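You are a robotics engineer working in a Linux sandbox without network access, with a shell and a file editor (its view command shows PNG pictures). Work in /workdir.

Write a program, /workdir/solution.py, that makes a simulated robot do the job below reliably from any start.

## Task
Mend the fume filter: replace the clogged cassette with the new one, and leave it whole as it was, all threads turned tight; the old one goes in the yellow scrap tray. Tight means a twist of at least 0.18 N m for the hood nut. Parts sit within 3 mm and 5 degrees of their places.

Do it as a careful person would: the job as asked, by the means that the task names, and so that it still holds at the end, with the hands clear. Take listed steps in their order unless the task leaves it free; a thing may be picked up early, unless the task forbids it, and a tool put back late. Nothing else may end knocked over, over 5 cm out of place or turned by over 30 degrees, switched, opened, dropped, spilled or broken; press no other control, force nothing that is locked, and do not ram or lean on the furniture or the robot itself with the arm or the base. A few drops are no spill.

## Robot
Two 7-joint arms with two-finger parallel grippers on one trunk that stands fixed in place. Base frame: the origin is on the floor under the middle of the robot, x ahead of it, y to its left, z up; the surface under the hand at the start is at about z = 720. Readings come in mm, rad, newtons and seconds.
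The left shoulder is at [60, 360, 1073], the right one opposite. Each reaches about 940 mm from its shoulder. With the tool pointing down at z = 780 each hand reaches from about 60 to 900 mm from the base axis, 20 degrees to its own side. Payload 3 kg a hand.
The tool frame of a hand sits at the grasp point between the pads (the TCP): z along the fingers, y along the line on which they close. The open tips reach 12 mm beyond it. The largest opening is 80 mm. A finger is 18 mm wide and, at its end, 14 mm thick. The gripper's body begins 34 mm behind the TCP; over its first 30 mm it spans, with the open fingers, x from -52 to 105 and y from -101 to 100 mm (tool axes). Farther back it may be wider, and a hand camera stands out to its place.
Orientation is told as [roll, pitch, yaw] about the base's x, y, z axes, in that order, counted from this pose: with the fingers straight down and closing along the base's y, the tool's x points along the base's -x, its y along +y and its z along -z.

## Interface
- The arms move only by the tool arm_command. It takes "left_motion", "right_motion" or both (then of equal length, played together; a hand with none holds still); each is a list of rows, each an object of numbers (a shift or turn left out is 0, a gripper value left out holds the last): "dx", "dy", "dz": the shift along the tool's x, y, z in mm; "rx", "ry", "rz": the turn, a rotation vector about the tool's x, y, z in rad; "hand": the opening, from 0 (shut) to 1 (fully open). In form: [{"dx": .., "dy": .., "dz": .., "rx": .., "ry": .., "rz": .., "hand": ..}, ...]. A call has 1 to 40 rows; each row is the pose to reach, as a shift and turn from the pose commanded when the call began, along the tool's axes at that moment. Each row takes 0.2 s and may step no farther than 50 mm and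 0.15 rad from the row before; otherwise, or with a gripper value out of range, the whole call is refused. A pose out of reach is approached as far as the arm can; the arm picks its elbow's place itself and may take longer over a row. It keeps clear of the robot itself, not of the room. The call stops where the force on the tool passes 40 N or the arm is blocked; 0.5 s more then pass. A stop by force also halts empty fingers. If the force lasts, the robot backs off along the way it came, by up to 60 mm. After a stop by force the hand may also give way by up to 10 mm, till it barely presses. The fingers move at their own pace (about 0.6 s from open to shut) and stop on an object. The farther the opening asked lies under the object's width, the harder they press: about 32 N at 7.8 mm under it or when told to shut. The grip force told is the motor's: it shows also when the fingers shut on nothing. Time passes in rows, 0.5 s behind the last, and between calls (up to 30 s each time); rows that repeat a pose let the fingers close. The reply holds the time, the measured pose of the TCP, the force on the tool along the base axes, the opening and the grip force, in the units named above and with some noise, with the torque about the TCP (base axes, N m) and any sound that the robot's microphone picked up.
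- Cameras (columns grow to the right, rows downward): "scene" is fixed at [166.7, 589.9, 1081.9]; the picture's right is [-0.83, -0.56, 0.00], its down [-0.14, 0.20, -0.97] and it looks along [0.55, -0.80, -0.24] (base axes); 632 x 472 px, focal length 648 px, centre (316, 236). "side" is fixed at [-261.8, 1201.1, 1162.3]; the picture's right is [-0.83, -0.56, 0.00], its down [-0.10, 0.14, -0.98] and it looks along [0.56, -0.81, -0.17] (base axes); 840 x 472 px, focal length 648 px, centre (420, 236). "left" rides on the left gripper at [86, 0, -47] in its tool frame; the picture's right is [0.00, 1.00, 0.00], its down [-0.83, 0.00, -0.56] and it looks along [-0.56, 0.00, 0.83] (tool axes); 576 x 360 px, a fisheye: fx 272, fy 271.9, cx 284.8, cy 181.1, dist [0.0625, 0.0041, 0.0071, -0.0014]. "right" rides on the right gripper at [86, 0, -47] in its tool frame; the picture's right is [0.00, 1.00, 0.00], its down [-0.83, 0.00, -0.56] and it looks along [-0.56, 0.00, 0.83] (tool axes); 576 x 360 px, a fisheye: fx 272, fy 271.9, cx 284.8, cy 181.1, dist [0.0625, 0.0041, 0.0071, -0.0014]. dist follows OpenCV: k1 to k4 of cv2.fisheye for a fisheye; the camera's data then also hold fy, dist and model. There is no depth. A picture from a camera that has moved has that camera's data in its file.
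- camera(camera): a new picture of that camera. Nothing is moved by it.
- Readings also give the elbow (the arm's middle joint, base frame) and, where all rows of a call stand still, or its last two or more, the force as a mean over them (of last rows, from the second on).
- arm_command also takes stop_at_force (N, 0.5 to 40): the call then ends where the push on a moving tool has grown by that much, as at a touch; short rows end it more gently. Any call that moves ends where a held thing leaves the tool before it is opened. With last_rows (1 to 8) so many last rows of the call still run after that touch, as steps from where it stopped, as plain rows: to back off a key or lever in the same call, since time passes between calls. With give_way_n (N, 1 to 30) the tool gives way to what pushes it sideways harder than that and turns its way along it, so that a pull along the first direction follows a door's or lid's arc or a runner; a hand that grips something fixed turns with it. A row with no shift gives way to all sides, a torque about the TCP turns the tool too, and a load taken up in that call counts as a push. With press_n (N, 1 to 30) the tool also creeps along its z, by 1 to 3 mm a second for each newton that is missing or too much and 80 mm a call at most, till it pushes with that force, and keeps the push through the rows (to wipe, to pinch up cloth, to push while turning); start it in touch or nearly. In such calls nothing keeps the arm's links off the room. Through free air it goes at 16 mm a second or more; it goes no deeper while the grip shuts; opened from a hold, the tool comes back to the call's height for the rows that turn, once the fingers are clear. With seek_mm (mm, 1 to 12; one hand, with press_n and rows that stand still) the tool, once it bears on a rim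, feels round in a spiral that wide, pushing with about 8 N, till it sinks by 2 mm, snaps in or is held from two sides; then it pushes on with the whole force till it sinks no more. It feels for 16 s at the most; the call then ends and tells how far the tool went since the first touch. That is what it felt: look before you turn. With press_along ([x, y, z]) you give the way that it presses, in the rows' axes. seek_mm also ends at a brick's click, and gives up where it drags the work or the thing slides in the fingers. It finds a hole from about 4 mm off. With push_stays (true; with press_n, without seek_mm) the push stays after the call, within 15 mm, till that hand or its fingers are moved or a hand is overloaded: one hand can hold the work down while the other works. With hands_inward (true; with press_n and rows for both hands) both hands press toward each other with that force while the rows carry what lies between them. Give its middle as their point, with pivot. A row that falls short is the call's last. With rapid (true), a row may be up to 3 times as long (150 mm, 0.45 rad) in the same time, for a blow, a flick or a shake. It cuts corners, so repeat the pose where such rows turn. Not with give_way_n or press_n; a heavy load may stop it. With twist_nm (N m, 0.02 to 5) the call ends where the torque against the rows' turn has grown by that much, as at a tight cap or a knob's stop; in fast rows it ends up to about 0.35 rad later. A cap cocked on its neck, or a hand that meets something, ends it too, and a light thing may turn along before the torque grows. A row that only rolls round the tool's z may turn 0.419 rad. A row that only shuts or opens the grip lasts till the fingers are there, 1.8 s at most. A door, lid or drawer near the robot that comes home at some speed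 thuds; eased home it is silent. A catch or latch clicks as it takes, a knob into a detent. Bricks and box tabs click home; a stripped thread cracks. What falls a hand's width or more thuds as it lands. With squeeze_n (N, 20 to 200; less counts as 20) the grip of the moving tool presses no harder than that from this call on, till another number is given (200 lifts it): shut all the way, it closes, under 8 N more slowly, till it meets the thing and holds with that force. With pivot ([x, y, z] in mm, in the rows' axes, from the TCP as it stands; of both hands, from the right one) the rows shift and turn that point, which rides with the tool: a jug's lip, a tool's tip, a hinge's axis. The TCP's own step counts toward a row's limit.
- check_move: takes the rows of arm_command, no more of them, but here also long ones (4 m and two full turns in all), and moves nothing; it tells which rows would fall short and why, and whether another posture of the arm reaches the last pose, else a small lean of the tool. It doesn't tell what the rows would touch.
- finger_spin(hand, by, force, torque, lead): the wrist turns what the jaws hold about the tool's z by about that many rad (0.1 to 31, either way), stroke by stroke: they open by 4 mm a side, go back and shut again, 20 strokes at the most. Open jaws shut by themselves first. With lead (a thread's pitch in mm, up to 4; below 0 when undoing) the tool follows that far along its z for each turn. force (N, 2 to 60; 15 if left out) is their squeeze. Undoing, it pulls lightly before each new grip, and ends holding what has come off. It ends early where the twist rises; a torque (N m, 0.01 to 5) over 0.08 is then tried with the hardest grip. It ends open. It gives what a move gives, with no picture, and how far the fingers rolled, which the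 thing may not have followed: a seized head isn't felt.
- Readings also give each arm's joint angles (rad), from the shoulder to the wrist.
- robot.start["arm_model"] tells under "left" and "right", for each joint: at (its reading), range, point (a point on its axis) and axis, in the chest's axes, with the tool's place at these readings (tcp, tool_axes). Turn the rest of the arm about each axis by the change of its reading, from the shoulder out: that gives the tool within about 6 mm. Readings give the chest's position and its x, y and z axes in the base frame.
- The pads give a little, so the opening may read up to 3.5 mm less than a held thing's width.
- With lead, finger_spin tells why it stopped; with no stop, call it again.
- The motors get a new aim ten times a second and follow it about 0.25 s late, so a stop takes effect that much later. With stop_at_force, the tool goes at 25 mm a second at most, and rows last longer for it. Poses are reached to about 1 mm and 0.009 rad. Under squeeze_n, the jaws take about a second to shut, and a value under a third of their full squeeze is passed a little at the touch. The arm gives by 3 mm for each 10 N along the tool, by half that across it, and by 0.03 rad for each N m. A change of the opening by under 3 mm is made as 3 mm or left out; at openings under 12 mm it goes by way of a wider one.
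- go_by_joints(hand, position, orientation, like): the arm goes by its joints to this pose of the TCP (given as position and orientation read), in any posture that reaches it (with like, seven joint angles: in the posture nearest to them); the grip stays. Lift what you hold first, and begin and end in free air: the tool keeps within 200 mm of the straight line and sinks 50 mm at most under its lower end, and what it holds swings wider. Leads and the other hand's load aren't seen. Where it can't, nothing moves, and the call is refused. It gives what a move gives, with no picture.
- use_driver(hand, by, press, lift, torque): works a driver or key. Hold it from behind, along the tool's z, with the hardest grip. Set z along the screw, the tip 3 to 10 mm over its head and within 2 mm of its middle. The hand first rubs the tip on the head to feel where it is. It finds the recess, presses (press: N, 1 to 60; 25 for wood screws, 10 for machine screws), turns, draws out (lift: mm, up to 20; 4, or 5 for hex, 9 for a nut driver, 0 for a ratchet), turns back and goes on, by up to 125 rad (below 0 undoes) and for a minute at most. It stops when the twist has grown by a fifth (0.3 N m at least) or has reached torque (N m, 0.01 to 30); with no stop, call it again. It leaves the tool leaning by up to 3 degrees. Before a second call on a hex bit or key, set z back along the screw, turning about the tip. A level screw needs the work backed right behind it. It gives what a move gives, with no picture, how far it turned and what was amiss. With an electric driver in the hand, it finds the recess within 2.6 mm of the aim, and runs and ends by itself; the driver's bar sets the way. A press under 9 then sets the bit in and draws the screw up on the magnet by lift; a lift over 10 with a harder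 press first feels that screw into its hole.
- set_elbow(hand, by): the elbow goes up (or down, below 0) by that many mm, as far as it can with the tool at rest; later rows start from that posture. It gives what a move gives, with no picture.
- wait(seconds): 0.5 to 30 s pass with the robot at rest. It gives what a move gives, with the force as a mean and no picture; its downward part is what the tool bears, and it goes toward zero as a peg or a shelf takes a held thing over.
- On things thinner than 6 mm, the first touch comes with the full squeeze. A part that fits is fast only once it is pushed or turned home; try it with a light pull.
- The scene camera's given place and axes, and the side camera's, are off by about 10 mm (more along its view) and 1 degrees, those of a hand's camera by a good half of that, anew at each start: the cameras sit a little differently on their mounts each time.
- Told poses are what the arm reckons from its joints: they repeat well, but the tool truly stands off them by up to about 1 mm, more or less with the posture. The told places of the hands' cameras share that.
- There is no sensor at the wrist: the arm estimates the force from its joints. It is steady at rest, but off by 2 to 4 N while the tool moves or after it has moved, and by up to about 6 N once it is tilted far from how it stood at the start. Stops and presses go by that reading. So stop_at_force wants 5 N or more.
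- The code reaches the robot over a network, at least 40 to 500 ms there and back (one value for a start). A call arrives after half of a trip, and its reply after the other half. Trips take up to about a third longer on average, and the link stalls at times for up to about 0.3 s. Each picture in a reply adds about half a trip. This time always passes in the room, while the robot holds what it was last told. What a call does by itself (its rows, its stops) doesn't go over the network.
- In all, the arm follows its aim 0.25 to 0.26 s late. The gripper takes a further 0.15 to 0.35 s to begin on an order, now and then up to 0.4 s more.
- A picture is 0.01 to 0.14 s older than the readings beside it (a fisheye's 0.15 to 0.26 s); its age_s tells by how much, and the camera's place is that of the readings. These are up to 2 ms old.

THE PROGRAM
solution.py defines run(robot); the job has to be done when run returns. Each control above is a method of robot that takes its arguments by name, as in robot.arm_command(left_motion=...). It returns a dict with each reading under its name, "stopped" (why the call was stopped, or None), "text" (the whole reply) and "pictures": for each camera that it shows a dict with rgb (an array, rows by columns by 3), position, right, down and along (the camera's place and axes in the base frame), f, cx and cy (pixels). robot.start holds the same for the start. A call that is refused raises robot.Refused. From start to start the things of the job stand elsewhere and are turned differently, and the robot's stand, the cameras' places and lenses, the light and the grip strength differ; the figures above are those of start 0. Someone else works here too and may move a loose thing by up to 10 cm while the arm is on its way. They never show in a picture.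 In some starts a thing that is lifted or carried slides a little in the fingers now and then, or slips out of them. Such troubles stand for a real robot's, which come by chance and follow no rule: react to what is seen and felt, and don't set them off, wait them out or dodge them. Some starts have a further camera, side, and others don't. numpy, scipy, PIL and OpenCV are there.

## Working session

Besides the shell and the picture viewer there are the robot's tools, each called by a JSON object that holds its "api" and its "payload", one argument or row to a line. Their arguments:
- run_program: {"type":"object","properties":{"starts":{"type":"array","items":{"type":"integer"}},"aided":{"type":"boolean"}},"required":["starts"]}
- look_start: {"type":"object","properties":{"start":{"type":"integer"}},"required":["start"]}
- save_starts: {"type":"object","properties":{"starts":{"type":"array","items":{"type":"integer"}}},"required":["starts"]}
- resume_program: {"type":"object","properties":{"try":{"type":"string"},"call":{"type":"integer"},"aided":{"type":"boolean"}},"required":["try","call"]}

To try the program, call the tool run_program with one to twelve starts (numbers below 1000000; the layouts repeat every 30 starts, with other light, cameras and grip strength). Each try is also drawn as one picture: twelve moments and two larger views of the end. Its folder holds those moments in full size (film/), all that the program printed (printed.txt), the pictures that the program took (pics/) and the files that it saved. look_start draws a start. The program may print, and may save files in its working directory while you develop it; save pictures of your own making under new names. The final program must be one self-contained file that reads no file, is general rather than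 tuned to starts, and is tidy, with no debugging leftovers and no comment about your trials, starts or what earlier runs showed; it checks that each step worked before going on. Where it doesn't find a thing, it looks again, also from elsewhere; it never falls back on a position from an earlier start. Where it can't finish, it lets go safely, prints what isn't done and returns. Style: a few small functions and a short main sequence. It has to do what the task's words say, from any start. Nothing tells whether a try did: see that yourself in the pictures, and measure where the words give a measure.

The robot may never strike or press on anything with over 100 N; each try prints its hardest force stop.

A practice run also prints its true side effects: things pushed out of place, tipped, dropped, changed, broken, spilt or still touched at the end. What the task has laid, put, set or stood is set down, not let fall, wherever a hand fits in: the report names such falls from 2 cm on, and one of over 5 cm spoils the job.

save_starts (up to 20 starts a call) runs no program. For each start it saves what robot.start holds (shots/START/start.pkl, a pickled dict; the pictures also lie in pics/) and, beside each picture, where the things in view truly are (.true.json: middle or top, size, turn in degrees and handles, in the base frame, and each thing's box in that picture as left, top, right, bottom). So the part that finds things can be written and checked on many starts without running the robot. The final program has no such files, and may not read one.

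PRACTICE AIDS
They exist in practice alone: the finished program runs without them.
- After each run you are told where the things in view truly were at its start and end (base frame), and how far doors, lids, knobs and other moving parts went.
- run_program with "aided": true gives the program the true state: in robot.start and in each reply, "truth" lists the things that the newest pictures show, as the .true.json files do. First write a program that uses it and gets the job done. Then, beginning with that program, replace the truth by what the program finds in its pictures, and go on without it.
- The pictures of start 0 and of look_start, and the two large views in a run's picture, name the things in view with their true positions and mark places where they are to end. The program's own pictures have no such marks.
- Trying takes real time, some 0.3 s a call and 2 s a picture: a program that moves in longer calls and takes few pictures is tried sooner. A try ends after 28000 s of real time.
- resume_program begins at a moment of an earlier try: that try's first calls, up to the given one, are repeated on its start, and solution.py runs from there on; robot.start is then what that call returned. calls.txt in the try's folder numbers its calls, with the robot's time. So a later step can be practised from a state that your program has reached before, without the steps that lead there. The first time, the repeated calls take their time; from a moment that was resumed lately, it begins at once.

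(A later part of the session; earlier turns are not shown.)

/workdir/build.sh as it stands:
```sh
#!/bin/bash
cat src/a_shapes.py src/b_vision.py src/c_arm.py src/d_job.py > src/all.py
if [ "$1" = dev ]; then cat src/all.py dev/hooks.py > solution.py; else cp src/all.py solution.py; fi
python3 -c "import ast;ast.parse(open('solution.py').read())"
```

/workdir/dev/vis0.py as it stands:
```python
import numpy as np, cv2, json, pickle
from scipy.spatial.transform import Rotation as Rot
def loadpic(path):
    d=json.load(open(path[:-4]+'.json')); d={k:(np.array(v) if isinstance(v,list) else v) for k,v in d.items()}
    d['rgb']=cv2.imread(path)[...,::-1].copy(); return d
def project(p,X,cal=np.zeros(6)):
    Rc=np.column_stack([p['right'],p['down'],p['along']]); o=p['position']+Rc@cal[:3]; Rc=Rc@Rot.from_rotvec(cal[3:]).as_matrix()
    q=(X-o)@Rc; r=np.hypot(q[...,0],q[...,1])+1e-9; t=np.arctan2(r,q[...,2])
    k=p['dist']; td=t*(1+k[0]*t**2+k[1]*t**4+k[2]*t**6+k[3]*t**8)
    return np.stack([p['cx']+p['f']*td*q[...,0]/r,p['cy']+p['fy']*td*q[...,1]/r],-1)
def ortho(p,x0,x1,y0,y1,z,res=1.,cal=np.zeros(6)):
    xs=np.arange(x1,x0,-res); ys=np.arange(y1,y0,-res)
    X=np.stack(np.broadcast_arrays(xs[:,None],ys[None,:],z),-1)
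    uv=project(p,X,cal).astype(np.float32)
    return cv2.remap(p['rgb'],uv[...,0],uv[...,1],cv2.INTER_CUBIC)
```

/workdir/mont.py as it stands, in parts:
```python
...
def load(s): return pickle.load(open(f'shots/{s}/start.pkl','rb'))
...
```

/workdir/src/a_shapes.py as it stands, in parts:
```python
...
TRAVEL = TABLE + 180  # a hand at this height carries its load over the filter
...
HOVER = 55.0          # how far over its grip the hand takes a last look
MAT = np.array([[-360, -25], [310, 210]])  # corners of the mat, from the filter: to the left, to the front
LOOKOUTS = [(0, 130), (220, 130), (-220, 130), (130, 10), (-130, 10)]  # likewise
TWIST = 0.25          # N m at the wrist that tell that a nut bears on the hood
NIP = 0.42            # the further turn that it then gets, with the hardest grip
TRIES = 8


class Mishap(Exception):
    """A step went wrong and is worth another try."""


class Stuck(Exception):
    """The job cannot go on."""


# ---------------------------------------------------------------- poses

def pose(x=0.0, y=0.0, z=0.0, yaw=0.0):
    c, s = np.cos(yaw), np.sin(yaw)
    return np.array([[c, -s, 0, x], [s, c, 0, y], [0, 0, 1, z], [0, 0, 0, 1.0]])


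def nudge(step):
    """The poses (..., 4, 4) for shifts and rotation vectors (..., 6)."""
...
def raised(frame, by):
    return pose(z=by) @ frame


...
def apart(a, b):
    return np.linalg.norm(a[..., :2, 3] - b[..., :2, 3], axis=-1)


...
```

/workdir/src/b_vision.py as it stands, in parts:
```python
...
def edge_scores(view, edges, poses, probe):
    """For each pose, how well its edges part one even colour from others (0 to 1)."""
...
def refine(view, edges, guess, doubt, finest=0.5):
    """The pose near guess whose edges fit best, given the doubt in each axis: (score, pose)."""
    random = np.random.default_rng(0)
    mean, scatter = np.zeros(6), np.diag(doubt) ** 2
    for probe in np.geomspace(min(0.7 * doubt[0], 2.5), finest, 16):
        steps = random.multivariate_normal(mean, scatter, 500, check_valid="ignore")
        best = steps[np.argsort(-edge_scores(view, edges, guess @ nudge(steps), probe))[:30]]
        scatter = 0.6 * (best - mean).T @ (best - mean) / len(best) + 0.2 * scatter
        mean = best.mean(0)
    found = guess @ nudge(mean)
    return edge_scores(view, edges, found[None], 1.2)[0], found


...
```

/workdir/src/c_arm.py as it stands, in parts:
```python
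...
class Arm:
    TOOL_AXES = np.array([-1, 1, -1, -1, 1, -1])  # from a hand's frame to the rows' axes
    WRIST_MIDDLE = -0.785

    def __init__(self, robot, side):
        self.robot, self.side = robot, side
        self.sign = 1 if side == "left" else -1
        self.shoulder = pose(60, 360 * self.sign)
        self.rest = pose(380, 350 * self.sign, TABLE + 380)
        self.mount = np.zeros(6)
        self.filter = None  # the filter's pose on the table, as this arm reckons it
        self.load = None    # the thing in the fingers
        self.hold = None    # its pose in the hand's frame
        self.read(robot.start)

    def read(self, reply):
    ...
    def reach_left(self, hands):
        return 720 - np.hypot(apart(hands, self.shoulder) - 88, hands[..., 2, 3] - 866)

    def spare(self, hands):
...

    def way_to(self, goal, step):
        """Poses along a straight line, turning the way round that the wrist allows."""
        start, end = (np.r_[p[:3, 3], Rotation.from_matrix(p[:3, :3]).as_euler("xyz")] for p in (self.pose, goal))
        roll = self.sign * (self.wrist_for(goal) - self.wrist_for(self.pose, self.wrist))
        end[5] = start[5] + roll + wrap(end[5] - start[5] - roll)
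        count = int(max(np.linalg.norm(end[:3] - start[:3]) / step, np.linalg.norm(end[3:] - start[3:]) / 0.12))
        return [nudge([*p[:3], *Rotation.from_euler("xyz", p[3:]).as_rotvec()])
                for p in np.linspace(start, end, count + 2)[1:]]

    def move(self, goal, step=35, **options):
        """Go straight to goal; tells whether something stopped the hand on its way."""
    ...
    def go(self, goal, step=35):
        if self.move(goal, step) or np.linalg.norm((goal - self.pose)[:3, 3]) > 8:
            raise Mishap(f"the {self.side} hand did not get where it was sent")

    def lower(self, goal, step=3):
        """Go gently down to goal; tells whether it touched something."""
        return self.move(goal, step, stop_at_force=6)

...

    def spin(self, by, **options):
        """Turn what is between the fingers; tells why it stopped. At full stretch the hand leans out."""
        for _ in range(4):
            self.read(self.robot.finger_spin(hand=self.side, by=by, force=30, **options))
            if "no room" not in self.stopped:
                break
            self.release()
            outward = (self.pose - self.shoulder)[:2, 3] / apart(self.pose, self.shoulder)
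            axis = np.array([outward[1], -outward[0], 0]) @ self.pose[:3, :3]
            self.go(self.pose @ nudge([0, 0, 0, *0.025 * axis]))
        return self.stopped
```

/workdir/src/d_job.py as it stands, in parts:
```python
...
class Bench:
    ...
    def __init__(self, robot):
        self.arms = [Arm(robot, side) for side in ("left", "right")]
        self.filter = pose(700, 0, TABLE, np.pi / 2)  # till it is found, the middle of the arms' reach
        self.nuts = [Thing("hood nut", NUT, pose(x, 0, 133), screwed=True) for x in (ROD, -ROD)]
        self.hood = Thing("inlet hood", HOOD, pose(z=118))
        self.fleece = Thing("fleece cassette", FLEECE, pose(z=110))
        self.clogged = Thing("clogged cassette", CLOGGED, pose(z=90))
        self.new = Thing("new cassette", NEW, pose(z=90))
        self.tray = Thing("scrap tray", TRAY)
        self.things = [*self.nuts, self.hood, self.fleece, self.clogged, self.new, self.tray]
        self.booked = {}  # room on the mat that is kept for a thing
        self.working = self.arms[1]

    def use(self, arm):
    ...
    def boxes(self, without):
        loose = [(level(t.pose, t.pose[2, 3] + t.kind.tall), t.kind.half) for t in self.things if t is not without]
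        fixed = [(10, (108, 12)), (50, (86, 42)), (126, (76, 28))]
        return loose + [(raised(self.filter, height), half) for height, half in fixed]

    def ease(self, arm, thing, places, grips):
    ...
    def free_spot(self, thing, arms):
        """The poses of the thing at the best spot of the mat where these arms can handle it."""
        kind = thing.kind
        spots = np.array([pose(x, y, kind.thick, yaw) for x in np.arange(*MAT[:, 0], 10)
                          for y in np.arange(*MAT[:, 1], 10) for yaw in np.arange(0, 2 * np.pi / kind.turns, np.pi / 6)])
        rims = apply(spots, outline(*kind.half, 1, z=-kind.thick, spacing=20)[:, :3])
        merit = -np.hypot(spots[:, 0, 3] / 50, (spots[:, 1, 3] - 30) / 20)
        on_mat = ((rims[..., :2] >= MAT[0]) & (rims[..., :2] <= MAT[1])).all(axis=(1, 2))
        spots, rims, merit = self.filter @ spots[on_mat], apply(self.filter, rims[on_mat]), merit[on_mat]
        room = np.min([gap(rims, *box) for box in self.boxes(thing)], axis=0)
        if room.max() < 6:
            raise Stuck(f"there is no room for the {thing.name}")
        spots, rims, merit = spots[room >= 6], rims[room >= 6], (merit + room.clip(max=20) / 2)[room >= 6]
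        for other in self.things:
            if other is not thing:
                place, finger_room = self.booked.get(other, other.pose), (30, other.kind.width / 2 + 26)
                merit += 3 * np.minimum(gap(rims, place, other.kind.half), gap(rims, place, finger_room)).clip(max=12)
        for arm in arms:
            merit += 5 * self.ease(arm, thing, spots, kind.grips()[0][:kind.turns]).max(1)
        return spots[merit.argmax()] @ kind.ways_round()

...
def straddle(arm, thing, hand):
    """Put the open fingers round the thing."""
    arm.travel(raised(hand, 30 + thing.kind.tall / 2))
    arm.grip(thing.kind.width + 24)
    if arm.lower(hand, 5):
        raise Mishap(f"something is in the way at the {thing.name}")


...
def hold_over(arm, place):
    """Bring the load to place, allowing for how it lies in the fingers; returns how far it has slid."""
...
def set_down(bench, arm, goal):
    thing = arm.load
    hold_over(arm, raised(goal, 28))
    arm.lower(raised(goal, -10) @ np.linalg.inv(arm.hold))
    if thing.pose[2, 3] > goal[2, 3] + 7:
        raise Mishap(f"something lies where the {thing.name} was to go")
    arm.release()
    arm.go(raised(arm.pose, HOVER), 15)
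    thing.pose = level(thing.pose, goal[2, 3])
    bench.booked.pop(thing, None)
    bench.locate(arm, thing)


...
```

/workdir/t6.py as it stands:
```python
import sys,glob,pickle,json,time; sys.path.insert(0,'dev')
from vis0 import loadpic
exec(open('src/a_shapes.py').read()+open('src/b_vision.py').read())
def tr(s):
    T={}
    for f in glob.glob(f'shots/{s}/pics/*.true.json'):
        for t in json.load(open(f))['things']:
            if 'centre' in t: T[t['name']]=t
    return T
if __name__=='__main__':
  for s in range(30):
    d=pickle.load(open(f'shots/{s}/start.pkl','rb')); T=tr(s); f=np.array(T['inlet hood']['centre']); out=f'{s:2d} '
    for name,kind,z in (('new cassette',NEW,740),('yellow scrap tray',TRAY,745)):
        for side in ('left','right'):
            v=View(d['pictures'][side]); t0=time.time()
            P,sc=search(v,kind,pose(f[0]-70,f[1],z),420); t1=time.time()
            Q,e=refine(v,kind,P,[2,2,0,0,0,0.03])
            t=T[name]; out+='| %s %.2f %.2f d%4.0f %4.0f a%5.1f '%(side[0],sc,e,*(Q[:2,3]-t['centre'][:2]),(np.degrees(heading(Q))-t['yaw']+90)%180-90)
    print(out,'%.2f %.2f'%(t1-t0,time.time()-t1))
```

View /workdir/v/a.png

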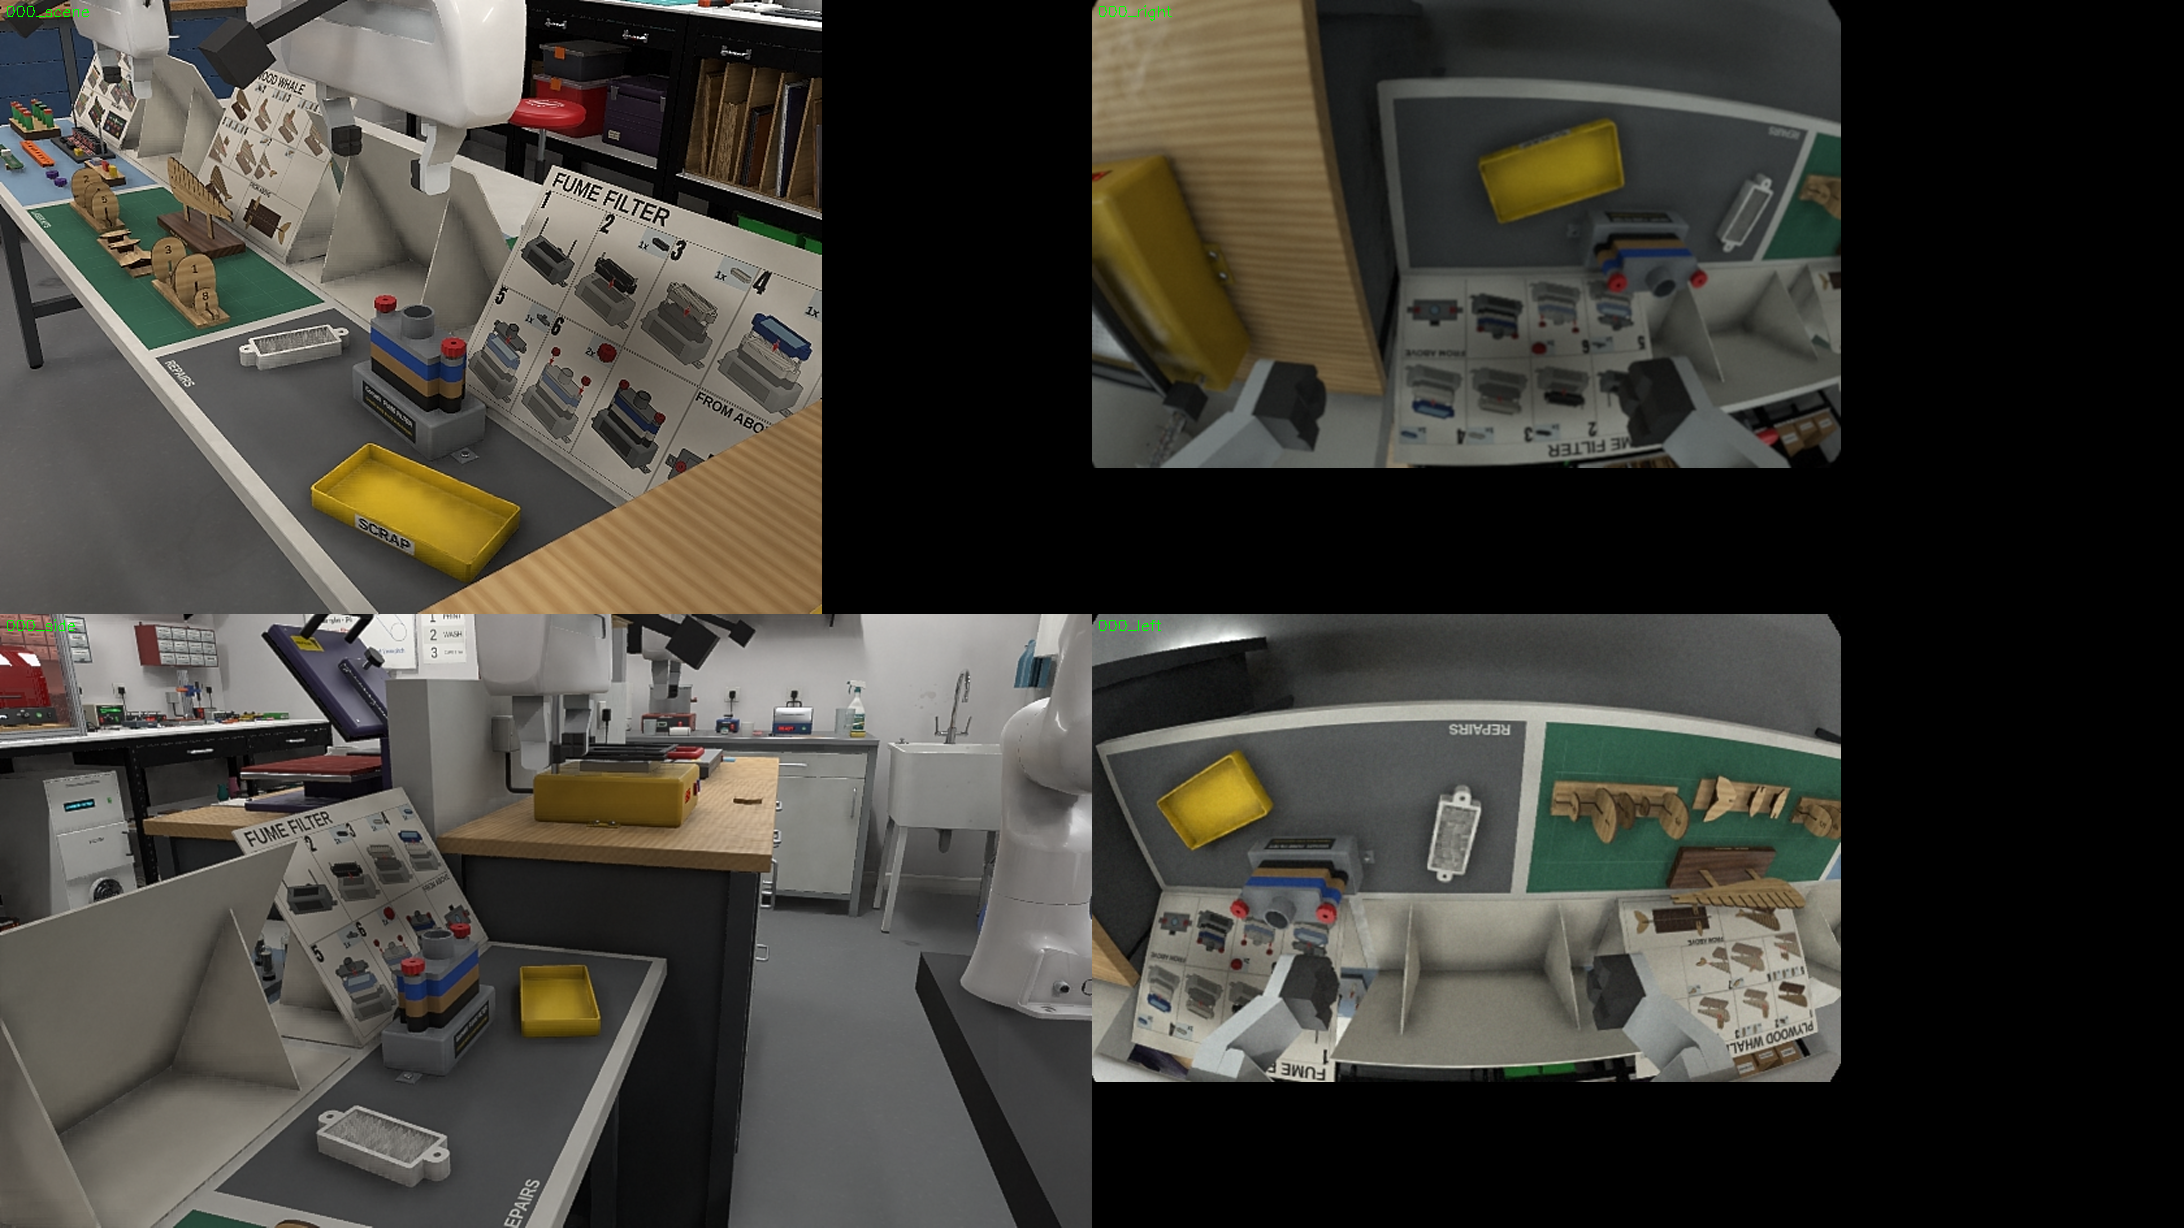

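```bash
cd /workdir; cat > t12.py <<'E'
import sys,pickle,numpy as np,cv2
sys.path.insert(0,'dev'); from vis0 import *
from t6 import tr
from scipy.optimize import least_squares
obs=[]
for s in range(30):
    d=pickle.load(open(f'shots/{s}/start.pkl','rb')); f=np.array(tr(s)['inlet hood']['centre'])
    p=d['pictures']['right']
    o=ortho(p,f[0]-200,f[0]-100,f[1]-600,f[1]-330,900).astype(float).mean(0)
    w=(o[:,0]-o[:,2])/(o.sum(1)+1)  # woodiness
    idx=np.where(w>0.11)[0]
    if len(idx)<20: print(s,'none'); continue
    # top face begins where the bright wood starts
    runs=np.split(idx,np.where(np.diff(idx)>3)[0]+1); r=max(runs,key=len)
    print(s,'edge y rel',-330-r[0],'cam rel',np.round(p['position']-[f[0],f[1],0]))
    obs.append((-330-r[0],p['position'][1]-f[1],p['position'][2]))
E
python3 t12.py
```

```text
0 edge y rel -373 cam rel [-314. -252. 1093.]
1 edge y rel -388 cam rel [-268. -291. 1157.]
2 edge y rel -379 cam rel [-316. -276. 1090.]
3 edge y rel -375 cam rel [-342. -261. 1104.]
4 edge y rel -381 cam rel [-143. -309. 1176.]
5 edge y rel -390 cam rel [-215. -337. 1155.]
6 edge y rel -377 cam rel [-168. -316. 1138.]
7 edge y rel -382 cam rel [-270. -291. 1194.]
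8 edge y rel -387 cam rel [-296. -340. 1162.]
9 edge y rel -382 cam rel [ -86. -288. 1156.]
10 edge y rel -380 cam rel [-166. -300. 1112.]
11 edge y rel -381 cam rel [-273. -269. 1138.]
12 edge y rel -392 cam rel [-280. -334. 1147.]
13 edge y rel -388 cam rel [-232. -328. 1159.]
14 edge y rel -373 cam rel [-134. -258. 1170.]
15 edge y rel -372 cam rel [-192. -245. 1141.]
16 edge y rel -382 cam rel [-203. -284. 1154.]
17 edge y rel -377 cam rel [-217. -280. 1113.]
18 edge y rel -366 cam rel [-312. -192. 1141.]
19 edge y rel -379 cam rel [-244. -259. 1176.]
20 edge y rel -381 cam rel [-308. -268. 1188.]
21 edge y rel -377 cam rel [-234. -317. 1096.]
22 edge y rel -373 cam rel [-238. -243. 1194.]
23 edge y rel -385 cam rel [-283. -296. 1119.]
24 edge y rel -381 cam rel [-297. -321. 1125.]
25 edge y rel -367 cam rel [-258. -226. 1095.]
26 edge y rel -390 cam rel [-248. -331. 1142.]
27 edge y rel -388 cam rel [-281. -214. 1173.]
28 edge y rel -380 cam rel [-252. -318. 1135.]
29 edge y rel -382 cam rel [-320. -278. 1133.]
```

```bash
cd /workdir; cut -c1-210 runs/016_start17/log.txt | grep -v "search z" | grep -E "spin|!!|=====|STOP|SOUND|seek|move|refine.*0.0 0.0 -?0.0\]|hold_over" | sed -n '1,100p'
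```

```text
  66.0 #44 ===== park hood nut
 151.7 #53   spin -31 rolled -15.184 6  [775.2 135.5 856.1][0.7 -0.1 90.0] [(60, 848), (-90, 845)] 
 214.2 #54   spin -31 rolled -12.566 5  [775.1 136.0 858.2][-0.2 0.6 90.5] [(60, 850), (-90, 845)] 
 273.8 #55   spin -31 rolled -12.566 5 it has come off its thread and is still  [774.9 136.3 865.9][-0.6 0.5 90.3] [(60, 857), (-90, 845)] 
 285.6 #62   hold_over slide 0.9 hold [-0.0 -0.0 0.0][0.0 0.0 150.0] est-true [0.1 0.2 1.6] dyaw 0.9 tilt 1
 292.4 #67 ===== park hood nut
 379.7 #77   spin -31 rolled -15.027 7  [774.7 3.2 855.5][-0.2 0.2 80.1] [(-121, 727), (50, 848)] 
 454.7 #78   spin -31 rolled -15.708 6  [775.2 4.0 858.2][0.0 -0.4 80.8] [(-121, 727), (-129, 850)] 
 499.8 #79   spin -31 rolled -9.425 4 it has come off its thread and is still  [774.7 3.7 864.6][0.2 -0.7 81.1] [(-121, 727), (51, 856)] 
 508.0 #84    refine 0.65 [-0.6 -0.7 -4.2 0.0 0.0 0.0]
 509.1 #85   hold_over slide 4.3 hold [-0.6 -0.7 -4.2][0.0 0.0 150.0] est-true [-0.4 -0.2 0.3] dyaw -0.0 tilt 0
 515.8 #90 ===== park inlet hood
 539.8 #105   hold_over slide 1.4 hold [-0.0 -0.0 -15.0][0.0 0.0 -180.0] est-true [-0.6 -0.3 0.2] dyaw 0.2 tilt 0
 546.7 #110 ===== park fleece cassette
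 571.8 #126   hold_over slide 1.1 hold [4.0 -0.0 1.0][0.0 0.0 -180.0] est-true [-0.0 -1.6 -1.2] dyaw 0.1 tilt 0
 578.7 #131 ===== scrap clogged cassette
 617.9 #152   hold_over slide 0.6 hold [4.0 -0.0 1.0][0.0 0.0 -180.0] est-true [-0.3 -0.8 -0.4] dyaw -0.1 tilt 0
 655.2 #174   hold_over slide 5.7 hold [5.2 0.7 -3.7][0.0 2.5 0.3] est-true [-0.2 -0.6 -0.1] dyaw 0.2 tilt 0
 665.1 #181 ===== refit new cassette
 694.6 #198   hold_over slide 0.8 hold [4.0 -0.0 1.0][0.0 0.0 -180.0] est-true [0.5 -0.9 -0.0] dyaw 0.1 tilt 0
 706.6 #204 ===== refit fleece cassette
 730.3 #220   hold_over slide 4.5 hold [3.1 -0.5 -3.3][0.0 -0.6 179.9] est-true [-0.4 -0.3 0.8] dyaw 0.0 tilt 1
 739.5 #225 ===== refit inlet hood
 762.8 #240   hold_over slide 1.0 hold [-0.0 -0.0 -15.0][0.0 0.0 -180.0] est-true [-0.4 -1.6 0.2] dyaw 0.1 tilt 0
 770.0 #245 ===== refit hood nut
 792.5 #260   hold_over slide 5.4 hold [-5.3 -0.9 0.9][0.0 0.0 -180.0] est-true [-2.8 3.7 2.8] dyaw 0.0 tilt 0
 792.5 #260 !! Mishap the hood nut has slid in the fingers in meet_rods
 801.0 #266   hold_over slide 0.9 hold [-5.3 -0.9 0.9][0.0 0.0 -180.0] est-true [-0.1 4.9 3.2] dyaw -0.0 tilt 0
 825.6 #284    refine 0.60 [-1.4 -0.7 1.0 -0.0 0.0 -0.0]
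 826.9 #285   hold_over slide 1.8 hold [-0.0 -0.0 0.0][0.0 0.0 -180.0] est-true [0.3 -0.5 -0.1] dyaw 0.2 tilt 0
 831.1 #287   seek stopped in row 2 (left hand): it sank and bears again, or is held from two sides; the commanded pose is now the measured one [775.4 3.2 859.2][-0.0 0.3 -59.8] [0.0, 0.0, 0.0] F[-0.1 2.3 0.4] 
 835.1 #288   move {'press_n': 5} False [774.5 3.5 858.9][-0.1 -0.1 -174.4] F[-5.1 5.2 2.6] M[-0.07 -0.07 -0.11] w 25.0
 836.7 #289   move {'stop_at_force': 6} True [774.5 3.5 858.9][-0.1 -0.1 -174.5] F[0.2 1.5 -1.0] M[-0.05 -0.03 -0.14] w 25.0
 839.3 #291 ===== refit hood nut
 861.1 #305    refine 0.65 [-1.6 -0.6 0.6 -0.0 0.0 -0.0]
 862.4 #306   hold_over slide 1.8 hold [-0.0 0.0 0.0][0.0 0.0 120.0] est-true [0.8 -0.8 0.7] dyaw 0.9 tilt 0
 867.2 #308   seek stopped in row 2 (left hand): it sank and bears again, or is held from two sides; the commanded pose is now the measured one [775.5 135.3 860.0][0.1 -0.5 -59.9] [0.0, 0.0, 0.0] F[1.6 0.0 -0.2
 871.2 #309   move {'press_n': 5} False [774.3 135.8 859.2][0.5 0.1 -174.4] F[-5.4 2.6 5.7] M[0.01 0.26 -0.04] w 25.0
 872.9 #310   move {'stop_at_force': 6} True [774.3 135.8 859.3][0.5 0.1 -174.3] F[0.6 0.8 -1.7] M[-0.06 0.16 -0.05] w 25.0
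 875.2 #312 ===== g hood nut
 950.0 #317   spin 31 rolled 19.024 7  [775.1 135.9 851.5][-0.6 -0.4 139.7] [(111, 848), (-174, 851)] 
1029.8 #320   spin 31 rolled 16.825 8 the twist at the wrist rose to the torqu [775.1 135.8 851.2][0.1 0.4 -56.1] [(-146, 845), (-174, 851)] 
1049.2 #325   spin 0.6 rolled 0.332 2 the twist at the wrist rose to the torqu [775.1 136.4 854.2][-0.2 0.3 -80.0] [(-169, 845), (-174, 851)] 
1051.9 #328    refine 0.73 [2.8 0.3 3.6 0.0 0.0 -0.0]
1051.9 #328 !! Mishap the hood nut is not on its seat in check_seat
1074.3 #336   spin 31 rolled 0.297 2 the twist at the wrist rose to the torqu [775.1 135.2 853.5][-0.2 -0.3 -81.2] [(-170, 845), (-174, 851)] 
1094.8 #341   spin 0.6 rolled 0.593 2  [775.0 135.9 854.0][0.1 -0.1 -118.9] [(-172, 845), (-174, 851)] 
1108.6 #342   spin 31 rolled 0.384 2 the twist at the wrist rose to the torqu [775.1 135.8 854.2][0.4 -0.4 -145.4] [(-173, 845), (-174, 851)] 
1128.5 #347   spin 0.6 rolled 0.017 2 the twist at the wrist rose to the torqu [775.0 135.0 854.0][-0.0 -0.2 -86.9] [(-174, 845), (-174, 851)] 
1131.1 #350    refine 0.72 [3.4 0.1 4.5 0.0 0.0 -0.0]
1131.1 #350 !! Mishap the hood nut is not on its seat in check_seat
1153.9 #358   spin 31 rolled 0.384 2 the twist at the wrist rose to the torqu [775.0 135.4 854.4][-0.1 0.1 -87.9] [(-175, 845), (-174, 851)] 
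1172.2 #363   spin 0.6 rolled 0.035 2 the twist at the wrist rose to the torqu [775.1 136.3 854.0][0.0 0.1 -89.6] [(-179, 845), (-174, 851)] 
1174.9 #366    refine 0.73 [2.4 -0.2 3.0 0.0 0.0 -0.0]
1174.9 #366 !! Mishap the hood nut is not on its seat in check_seat
1196.4 #374   spin 31 rolled 0.035 2 the twist at the wrist rose to the torqu [775.6 134.8 853.7][0.1 0.1 -62.8] [(179, 845), (-174, 851)] 
1214.9 #379   spin 0.6 rolled 0.035 2 the twist at the wrist rose to the torqu [775.1 136.1 854.5][0.1 0.2 -98.1] [(173, 845), (-174, 851)] 
1217.5 #382    refine 0.73 [2.6 -0.4 3.3 0.0 0.0 -0.0]
1217.5 #382 !! Mishap the hood nut is not on its seat in check_seat
1239.5 #390   spin 31 rolled 0.035 2 the twist at the wrist rose to the torqu [775.4 134.5 854.5][-0.2 -0.1 -69.9] [(172, 845), (-174, 851)] 
1258.4 #395   spin 0.6 rolled 0.332 2 the twist at the wrist rose to the torqu [775.2 135.6 856.3][-0.1 -0.1 -103.9] [(167, 845), (-174, 851)] 
1261.0 #398    refine 0.74 [3.0 -0.9 4.2 0.0 0.0 -0.0]
1261.0 #398 !! Mishap the hood nut is not on its seat in check_seat
1283.2 #406   spin 31 rolled 0.017 2 the twist at the wrist rose to the torqu [775.5 134.9 855.0][-0.1 0.2 -73.7] [(168, 845), (-174, 851)] 
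1302.9 #411   spin 0.6 rolled 0.332 2 the twist at the wrist rose to the torqu [775.2 136.2 856.2][-0.1 0.3 -105.7] [(166, 845), (-174, 851)] 
1305.5 #414    refine 0.74 [2.3 -1.0 3.6 0.0 0.0 -0.0]
1305.5 #414 !! Mishap the hood nut is not on its seat in check_seat
1327.3 #422   spin 31 rolled 0.035 2 the twist at the wrist rose to the torqu [775.3 135.6 855.7][0.0 0.2 -74.7] [(167, 845), (-174, 851)] 
1346.1 #427   spin 0.6 rolled 0.332 2 the twist at the wrist rose to the torqu [775.1 135.4 856.7][0.0 0.3 -106.4] [(166, 845), (-174, 851)] 
1348.7 #430    refine 0.74 [3.2 -0.9 4.5 0.0 0.0 -0.0]
1348.7 #430 !! Mishap the hood nut is not on its seat in check_seat
1371.4 #438   spin 31 rolled 0.017 2 the twist at the wrist rose to the torqu [775.2 134.8 855.2][0.0 0.3 -75.0] [(166, 845), (-174, 851)] 
1390.9 #443   spin 0.6 rolled 0.332 2 the twist at the wrist rose to the torqu [775.3 135.7 856.3][-0.2 0.2 -108.5] [(165, 845), (-174, 851)] 
1393.7 #446    refine 0.74 [2.9 -1.2 4.2 0.0 0.0 -0.0]
1393.7 #446 !! Mishap the hood nut is not on its seat in check_seat
1393.7 #446 !! Stuck no try with the hood nut worked in persist
```

```bash
cd /workdir; cut -c1-200 runs/016_start8/log.txt | grep -B6 -A12 "has moved"; echo ------; cut -c1-200 runs/016_start6/log.txt | grep -B5 -A9 -E "has moved|in the way"
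```

```text
 721.8 #183    refine 0.72 [0.5 0.0 0.1 0.1 -0.1 0.4]
 721.8 #183   seated est-true [-0.4 -1.8 0.0] dyaw 0.1 tilt 0 [(-150, 727), (-30, 727)]
 721.8 #183 ===== refit fleece cassette
 721.8 #183 carry left grip [4.0 -0.0 -1.0][0.0 0.0 180.0] goal [774.6 19.2 830.0][0.0 0.0 90.1] ease 10.0 g
 731.0 #189    search z 740 span 130 -> 0.48
 731.0 #189   locate fleece cassette [639.4 244.2 740.0][0.0 0.0 122.1] est-true [-0.6 -1.8 0.0] dyaw 0.1 tilt 0
 731.0 #189 !! Mishap the fleece cassette has moved in take
 731.0 #189 --- recover fleece cassette
 737.0 #193   locate fleece cassette [639.5 244.2 740.0][0.0 0.0 122.2] est-true [-0.5 -1.8 0.0] dyaw 0.2 tilt 0
 737.0 #193 carry left grip [4.0 -0.0 -1.0][0.0 0.0 180.0] goal [774.6 19.2 830.0][0.0 0.0 90.1] ease 10.0 g
 743.9 #198   locate fleece cassette [639.4 243.9 740.0][0.0 0.0 122.2] est-true [-0.6 -2.1 0.0] dyaw 0.2 tilt 0
 749.9 #201   lower False off [-0.2 -0.0 -0.3] F[-0.6 1.2 0.8] M[-0.13 -0.04 -0.01] w 79.9 
 756.2 #203   taken F[0.2 1.5 0.7] M[-0.31 0.12 0.10] w 55.4 est-true [0.4 -0.8 -1.1] dyaw 0.1 tilt 0
 759.2 #204   go short [774.6 23.2 900.0][0.0 0.0 -89.9] [776.2 24.9 901.3][0.2 -0.1 -89.7]
 761.5 #207    refine 0.62 [-0.0 -0.7 0.4 -0.0 0.9 -0.2]
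 763.5 #208   hold_over slide 1.3 hold [4.0 -0.0 1.0][0.0 0.0 -180.0] est-true [-0.0 -0.5 -0.6] dyaw -0.1 tilt 0
 768.9 #209   lower False off [1.0 -0.7 1.9] F[-0.9 1.0 4.9] M[-0.21 0.03 0.06] w 55.4 est-true [0.6 -0.5 -1.1] dyaw -0.1 tilt 0
 772.7 #211   go short [775.6 22.3 892.8][0.1 0.1 -90.1] [775.4 23.7 890.3][0.1 0.1 -90.1]
 774.0 #213    refine 0.57 [-1.1 -0.3 -0.6 -0.5 0.4 -0.1]
------
 738.3 #223 ===== refit hood nut
 738.3 #223 carry left grip [0.0 0.0 0.0][0.0 0.0 -150.0] goal [724.4 53.0 853.0][0.0 0.0 89.9] ease 10.0 g
 746.3 #228    search z 853 span 130 -> 0.00
 746.3 #228    search z 861 span 130 -> 0.00
 746.3 #228   locate hood nut [648.2 193.3 735.0][0.0 0.0 149.8] est-true [0.2 -0.7 0.5] dyaw 1.8 tilt 0
 746.3 #228 !! Mishap the hood nut has moved in take
 746.3 #228 --- recover hood nut
 751.2 #232    search z 853 span 130 -> 0.08
 751.2 #232    search z 861 span 130 -> 0.06
 751.2 #232   locate hood nut [648.2 193.1 735.0][0.0 0.0 149.8] est-true [0.2 -0.9 0.5] dyaw 1.8 tilt 0
 751.2 #232 carry left grip [0.0 0.0 0.0][0.0 0.0 -150.0] goal [724.4 53.0 853.0][0.0 0.0 89.9] ease -3.5 g
 757.5 #237    search z 853 span 130 -> 0.00
 757.5 #237    search z 861 span 130 -> 0.00
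 757.5 #237   locate hood nut [648.5 193.3 735.0][0.0 0.0 149.8] est-true [0.5 -0.7 0.5] dyaw 1.8 tilt 0
 761.1 #240   lower True off [0.8 0.7 29.2] F[0.4 -0.6 1.6] M[0.04 0.24 0.03] w 49.0 
 761.1 #240 !! Mishap something is in the way at the hood nut in straddle
 761.1 #240 --- recover hood nut
 765.5 #244    search z 853 span 130 -> 0.06
 765.5 #244    search z 861 span 130 -> 0.05
 765.5 #244   locate hood nut [648.2 193.0 735.0][0.0 0.0 149.8] est-true [0.2 -1.0 0.5] dyaw 1.8 tilt 0
 765.5 #244 carry left grip [0.0 0.0 0.0][0.0 0.0 -150.0] goal [724.4 53.0 853.0][0.0 0.0 89.9] ease -3.5 g
 770.6 #248    search z 853 span 130 -> 0.00
 770.6 #248    search z 861 span 130 -> 0.00
 770.6 #248   locate hood nut [648.2 193.1 735.0][0.0 0.0 149.8] est-true [0.2 -0.9 0.5] dyaw 1.8 tilt 0
 774.2 #251   lower True off [0.1 -0.2 30.2] F[0.5 -1.4 1.1] M[0.05 0.26 -0.16] w 49.0 
 774.2 #251 !! Mishap something is in the way at the hood nut in straddle
 774.2 #251 --- recover hood nut
 778.5 #255    search z 853 span 130 -> 0.06
 778.5 #255    search z 861 span 130 -> 0.05
 778.5 #255   locate hood nut [648.4 193.2 735.0][0.0 0.0 149.8] est-true [0.4 -0.8 0.5] dyaw 1.8 tilt 0
 778.5 #255 carry left grip [0.0 0.0 0.0][0.0 0.0 -150.0] goal [724.4 53.0 853.0][0.0 0.0 89.9] ease -3.7 g
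 783.7 #259    search z 853 span 130 -> 0.00
 783.7 #259    search z 861 span 130 -> 0.00
 783.7 #259   locate hood nut [648.1 193.0 735.0][0.0 0.0 149.8] est-true [0.1 -1.0 0.5] dyaw 1.8 tilt 0
 788.3 #262   lower False off [0.3 -0.1 -0.1] F[0.7 -1.1 1.8] M[-0.06 0.18 0.17] w 49.0 
```

```bash
cd /workdir; cat t10.py; cp -r src dev/src_v2; python3 - <<'E'
import re
def sub(path, old, new):
    s=open(path).read(); assert s.count(old)==1,(path,old,s.count(old)); open(path,'w').write(s.replace(old,new))
A,B,C,D=('src/%s.py'%n for n in ('a_shapes','b_vision','c_arm','d_job'))
sub(A,'''MAT = np.array([[-360, -25], [310, 210]])  # corners of the mat, from the filter: to the left, to the front
LOOKOUTS = [(0, 130), (220, 130), (-220, 130), (130, 10), (-130, 10)]  # likewise
''','')
sub(A,'''TRIES = 8
''','''TRIES = 8

# The workplace, from the middle of the filter's foot: x to the left, y to the front.
MAT = np.array([[-350, -25], [310, 210]])
LOOKOUTS = [(0, 130), (220, 130), (-220, 130), (130, 10), (-130, 10)]
FIXTURES = [  # the middle of each one's top, and half its length and width
    ((0, 0, 10), (108, 12)),      # the filter's brackets
    ((0, 0, 50), (86, 42)),       # its fan box
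    ((0, 0, 126), (76, 28)),      # its stack
    ((0, -285, 70), (600, 200)),  # the foot of the leaflet stands
    ((565, 0, 95), (200, 400)),   # the neighbour's kit
    ((-585, 0, 180), (200, 400)),  # the high bench
]
''')
sub(B,'''    mean, scatter = np.zeros(6), np.diag(doubt) ** 2
    for probe in np.geomspace(min(0.7 * doubt[0], 2.5), finest, 16):
        steps = random.multivariate_normal(mean, scatter, 500, check_valid="ignore")
        best = steps[np.argsort(-edge_scores(view, edges, guess @ nudge(steps), probe))[:30]]
        scatter = 0.6 * (best - mean).T @ (best - mean) / len(best) + 0.2 * scatter
        mean = best.mean(0)
    found = guess @ nudge(mean)
''','''    mean, scatter = np.zeros(6), np.eye(6)
    for probe in np.geomspace(min(0.7 * max(doubt), 2.5), finest, 16):
        steps = random.multivariate_normal(mean, scatter, 500, check_valid="ignore")
        merit = edge_scores(view, edges, guess @ nudge(steps * doubt), probe) - 0.002 * (steps ** 2).sum(1)
        best = steps[np.argsort(-merit)[:30]]
        scatter = 0.6 * (best - mean).T @ (best - mean) / len(best) + 0.2 * scatter
        mean = best.mean(0)
    found = guess @ nudge(mean * doubt)
''')
sub(C,'''    WRIST_MIDDLE = -0.785
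''','''    WRIST_MIDDLE = -0.785
    WRIST_HEIGHT = 207
''')
sub(C,'pose(60, 360 * self.sign)','pose(60, 360 * self.sign, 1073)')
sub(C,'''        return 720 - np.hypot(apart(hands, self.shoulder) - 88, hands[..., 2, 3] - 866)
''','''        wrists = hands @ pose(z=self.WRIST_HEIGHT)
        return 720 - np.hypot(apart(wrists, self.shoulder) - 88, (wrists - self.shoulder)[..., 2, 3])
''')
sub(C,'''    def way_to(self''','''    def leaned(self, hand):
        """At full stretch the hand leans out a little, which leaves the elbow some bend."""
        x, y = (hand - self.shoulder)[:2, 3] / apart(hand, self.shoulder)
        angle = np.clip((6 - self.reach_left(hand)) / self.WRIST_HEIGHT, 0, 0.05)
        return hand @ nudge([0, 0, 0, *angle * np.array([y, -x, 0]) @ hand[:3, :3]])

    def way_to(self''')
sub(C,'''        return [nudge([*p[:3], *Rotation.from_euler("xyz", p[3:]).as_rotvec()])
''','''        return [self.leaned(nudge([*p[:3], *Rotation.from_euler("xyz", p[3:]).as_rotvec()]))
''')
sub(C,'''        if self.move(goal, step) or np.linalg.norm((goal - self.pose)[:3, 3]) > 8:
''','''        """Go to goal through free air, with care on the way down among the things."""
        care = {"stop_at_force": 15} if goal[2, 3] < min(self.pose[2, 3], TRAVEL) - 15 else {}
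        if self.move(goal, step, **care) or np.linalg.norm((goal - self.pose)[:3, 3]) > 8:
''')
s=open(C).read(); i=s.index('    def spin(')
open(C,'w').write(s[:i]+'''    def spin(self, by, **options):
        """Turn what is between the fingers; tells why it stopped."""
        self.read(self.robot.finger_spin(hand=self.side, by=by, force=30, **options))
        return self.stopped
''')
sub(D,'''        fixed = [(10, (108, 12)), (50, (86, 42)), (126, (76, 28))]
        return loose + [(raised(self.filter, height), half) for height, half in fixed]
''','''        return loose + [(self.filter @ pose(*top), half) for top, half in FIXTURES]
''')
sub(D,'''        self.booked = {}  # room on the mat that is kept for a thing
''','''        self.booked = {}   # room on the mat that is kept for a thing
        self.shunned = []  # places where setting a thing down has failed
''')
sub(D,'''        for arm in arms:
            merit +=''','''        for place in self.shunned:
            merit -= 100 * (apart(spots, place) < 80)
        for arm in arms:
            merit +=''')
sub(D,'''    if arm.lower(hand, 5):
''','''    if all(arm.lower(hand, 5) for _ in range(3)):
''')
sub(D,'''    hold_over(arm, raised(goal, 28))
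''','''    bench.shunned.append(goal)
    hold_over(arm, raised(goal, 28))
''')
sub(D,'''    bench.booked.pop(thing, None)
''','''    bench.shunned.pop()
    bench.booked.pop(thing, None)
''')
E
./build.sh dev; time python3 t10.py
```

```text
# offline planner check on all layouts
import pickle,time,types,sys
from t6 import tr
exec(open('src/all.py').read())
def sim(s,draw):
    d=pickle.load(open(f'shots/{s}/start.pkl','rb')); T=tr(s); b=Bench(types.SimpleNamespace(start=d))
    b.filter=pose(*T['inlet hood']['centre'][:2],720,np.pi/2)
    for a in b.arms: a.filter=b.filter
    for t in b.things[:5]: t.pose=b.filter@t.seat
    b.new.pose=pose(*T['new cassette']['centre'][:2],740,np.radians(T['new cassette']['yaw'])); b.tray.pose=pose(*T['yellow scrap tray']['centre'][:2],745,np.radians(T['yellow scrap tray']['yaw']))
    b.book_spots(); out=[]; im=np.full((330,760,3),255,np.uint8)
    draw.append(im); cv2.putText(im,str(s),(5,25),0,1,(0,0,0),2)
    def P(p): return np.round(np.stack([380-(p[...,1]-b.filter[1,3]),90-(p[...,0]-b.filter[0,3])],-1)).astype(np.int32)
    def box(T,half,col,th=1): cv2.polylines(im,[P(apply(T,np.array([[1,1,0],[1,-1,0],[-1,-1,0],[-1,1,0]])*[*half,0]))],True,col,th)
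    box(b.filter,(108,42),(0,0,0)); box(b.tray.pose,TRAY.half,(0,200,200),2); box(b.new.pose,NEW.half,(0,200,0),2); box(b.filter@pose(-26,65),(344,138),(200,200,200))
    if b.clogged in b.booked: box(b.booked[b.clogged],(70,22),(255,180,255))
    def do(t,w,direct,col):
        arm,grip,goal=w.arm,w.grip,w.goal
        e=(b.ease(arm,t,t.pose[None],grip[None])[0,0],b.ease(arm,t,goal[None],grip[None])[0,0]); off=np.linalg.norm(grip[:2,3])
        out.append('%s%s%s%s%s'%(t.name.split()[-1][:1].upper() if 'nut' in t.name else t.name[:2],arm.side[0],'' if direct else '*','' if min(e)>9 else '(%.0f,%.0f)'%e,'' if off<5 else '+%d'%off))
        t.pose=goal; b.booked.pop(t,None)
        if goal[2,3]<742: box(goal,t.kind.half,col or (255,0,255),2)
    def go(t,target,col=None):
        d=None if col else b.detour(t,target)
        if d: do(t,d,False,col)
        do(t,b.best_way(t,target),True,col)
    for t,c in zip(b.things[:4],((0,0,255),(0,0,255),(90,90,90),(255,0,0))): go(t,lambda arm:b.free_spot(t,[arm]),c)
    inside=np.array([pose(x,0,-1)@w for x in (0,-10,10) for w in NEW.ways_round()])
    go(b.clogged,lambda arm:b.tray.pose@inside)
    for t in (b.new,b.fleece,b.hood,*b.nuts[::-1]):
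        ways=t.kind.ways_round()[:1 if t in (b.hood,b.fleece) else None]; go(t,lambda arm:arm.filter@t.seat@ways)
    cv2.putText(im,str(s),(5,25),0,1,(0,0,0),2)
    return out
ims=[]
for s in range(30):
    try: print(s,*sim(s,ims),flush=True)
    except Stuck as e: print(s,e)
cv2.imwrite('v/a.png',cv2.resize(np.vstack([np.hstack(ims[i:i+4]) for i in range(0,28,4)]+[np.hstack(ims[28:]*2)]),None,fx=.6,fy=.6,interpolation=cv2.INTER_AREA))
0 Nl Nr inr flr clr(10,8) nel+12 flr inr Nr Nl
1 Nl Nl inl flr clr(10,-13) nel(-9,10) flr inl Nl Nl
2 Nl Nr inl flr(10,-1) clr nel flr(-1,10) inr Nr Nl
3 Nl Nl inl fll cll* clr nel(3,10) fll inl Nl Nl
4 Nl Nr inr fll clr nel fll inr Nr Nl
5 Nl Nl inl fll cll nel(3,10) fll inl Nl Nl
6 Nl Nl inl fll cll nel(-42,10) fll inl Nl Nl
7 Nl Nr inr(10,-1) fll clr(10,9) nel fll inr(-1,10) Nl Nl
8 Nl Nr inl fll clr(5,10)+20 nel(-17,10) fll inl Nr Nl
9 Nl Nl inl fll cll nel(-28,10) fll inl Nl Nl
10 Nl Nr inr fll clr(10,9) nel fll inr Nr Nl
11 Nl Nl inl fll cll* clr(10,9) nel fll inl Nl Nl
12 Nl Nl inl fll cll* clr nel fll inl Nl Nl
13 Nl Nr inr(10,5) flr clr(10,4) nel(8,10)+12 flr inr(5,10) Nr Nl
14 Nl Nl inl fll cll nel(-5,10) fll inl Nl Nl
15 Nl Nr inl flr clr nel flr inl Nr Nl
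16 Nl Nl inr fll cll nel fll inr Nl Nl
17 Nl Nl inl fll cll* clr(10,-13) nel(5,10) fll inl Nl Nl
18 Nl Nr inl flr clr(10,-5) nel flr inl Nr Nl
19 Nl Nl inl fll cll* clr nel fll inl Nl Nl
20 Nl Nr inr flr clr(10,7)+12 nel(10,1)+20 flr inr Nr Nl
21 Nl Nl(1,7) inl fll cll(10,8)+12 nel(-4,10) fll inl Nl(9,1) Nl
22 Nl Nl inl fll cll nel fll inl Nl Nl
23 Nl Nl inl fll cll nel(1,10) fll inl Nl Nl
24 Nl Nr inl fll clr(5,10)+20 nel fll inl Nr Nl
25 Nl Nl inl fll(10,9) cll* clr nel fll(9,10) inl Nl Nl
26 Nl Nl(1,8) inl fll(10,4) cll* clr+12 nel fll(4,10) inl Nl(8,1) Nl
27 Nl Nr inr fll clr(10,-13) nel fll inr Nl Nl
28 Nl Nr inl fll clr(5,10)+20 nel fll inl Nr Nl
29 Nl Nl inl fll cll nel(8,10) fll inl Nl Nl
real	1m18.505s
user	1m17.269s
sys	0m1.263s
```

```bash
cd /workdir; python3 - <<'E'
import glob,json,numpy as np,collections
from t6 import tr
S=collections.Counter()
for s in range(30):
    f=np.array(tr(s)['inlet hood']['centre']); seen=set()
    for fn in glob.glob(f'shots/{s}/pics/*.true.json'):
        for t in json.load(open(fn))['things']:
            if 'centre' in t:
                r=np.array(t['centre'])-[f[0],f[1],720]
                if 330<r[1]<520 or 'leaflet' in t['name'] and abs(r[1])<520: seen.add((t['name'],tuple(r.tolist()),tuple(t['size']),t['yaw']))
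    S.update(seen)
for k,v in sorted(S.items()): print(v,k)
print([(s,tr(s)['new cassette']['yaw']) for s in (1,6,8,9,14,21)])
E
```

```text
1 ('leaflet', (169.0, -170.0, 133.0), (420.0, 193.0, 265.0), -91.0)
1 ('leaflet', (177.0, -168.0, 133.0), (420.0, 193.0, 265.0), -90.0)
3 ('leaflet', (184.0, -165.0, 133.0), (420.0, 193.0, 265.0), -90.0)
1 ('leaflet', (184.0, -160.0, 133.0), (420.0, 193.0, 265.0), -89.0)
1 ('leaflet', (184.0, -159.0, 133.0), (420.0, 193.0, 265.0), -90.0)
1 ('leaflet', (186.0, -159.0, 133.0), (420.0, 193.0, 265.0), -88.0)
7 ('leaflet', (186.0, 280.0, 133.0), (420.0, 193.0, 265.0), 90.0)
1 ('leaflet', (189.0, -158.0, 133.0), (420.0, 193.0, 265.0), -89.0)
1 ('leaflet', (190.0, -170.0, 133.0), (420.0, 193.0, 265.0), -90.0)
10 ('rib comb', (-100.0, 460.0, 9.0), (190.0, 50.0, 18.0), -90.0)
24 ('whale rib', (-101.0, 388.0, 30.0), (4.0, 35.0, 44.0), -90.0)
22 ('whale rib', (-100.0, 424.0, 50.0), (4.0, 62.0, 83.0), -90.0)
16 ('whale rib', (-100.0, 460.0, 37.0), (4.0, 44.0, 58.0), -90.0)
8 ('whale rib', (-100.0, 496.0, 23.0), (4.0, 26.0, 30.0), -90.0)
[(1, 136.0), (6, 8.0), (8, 88.0), (9, 16.0), (14, 101.0), (21, -87.0)]
```

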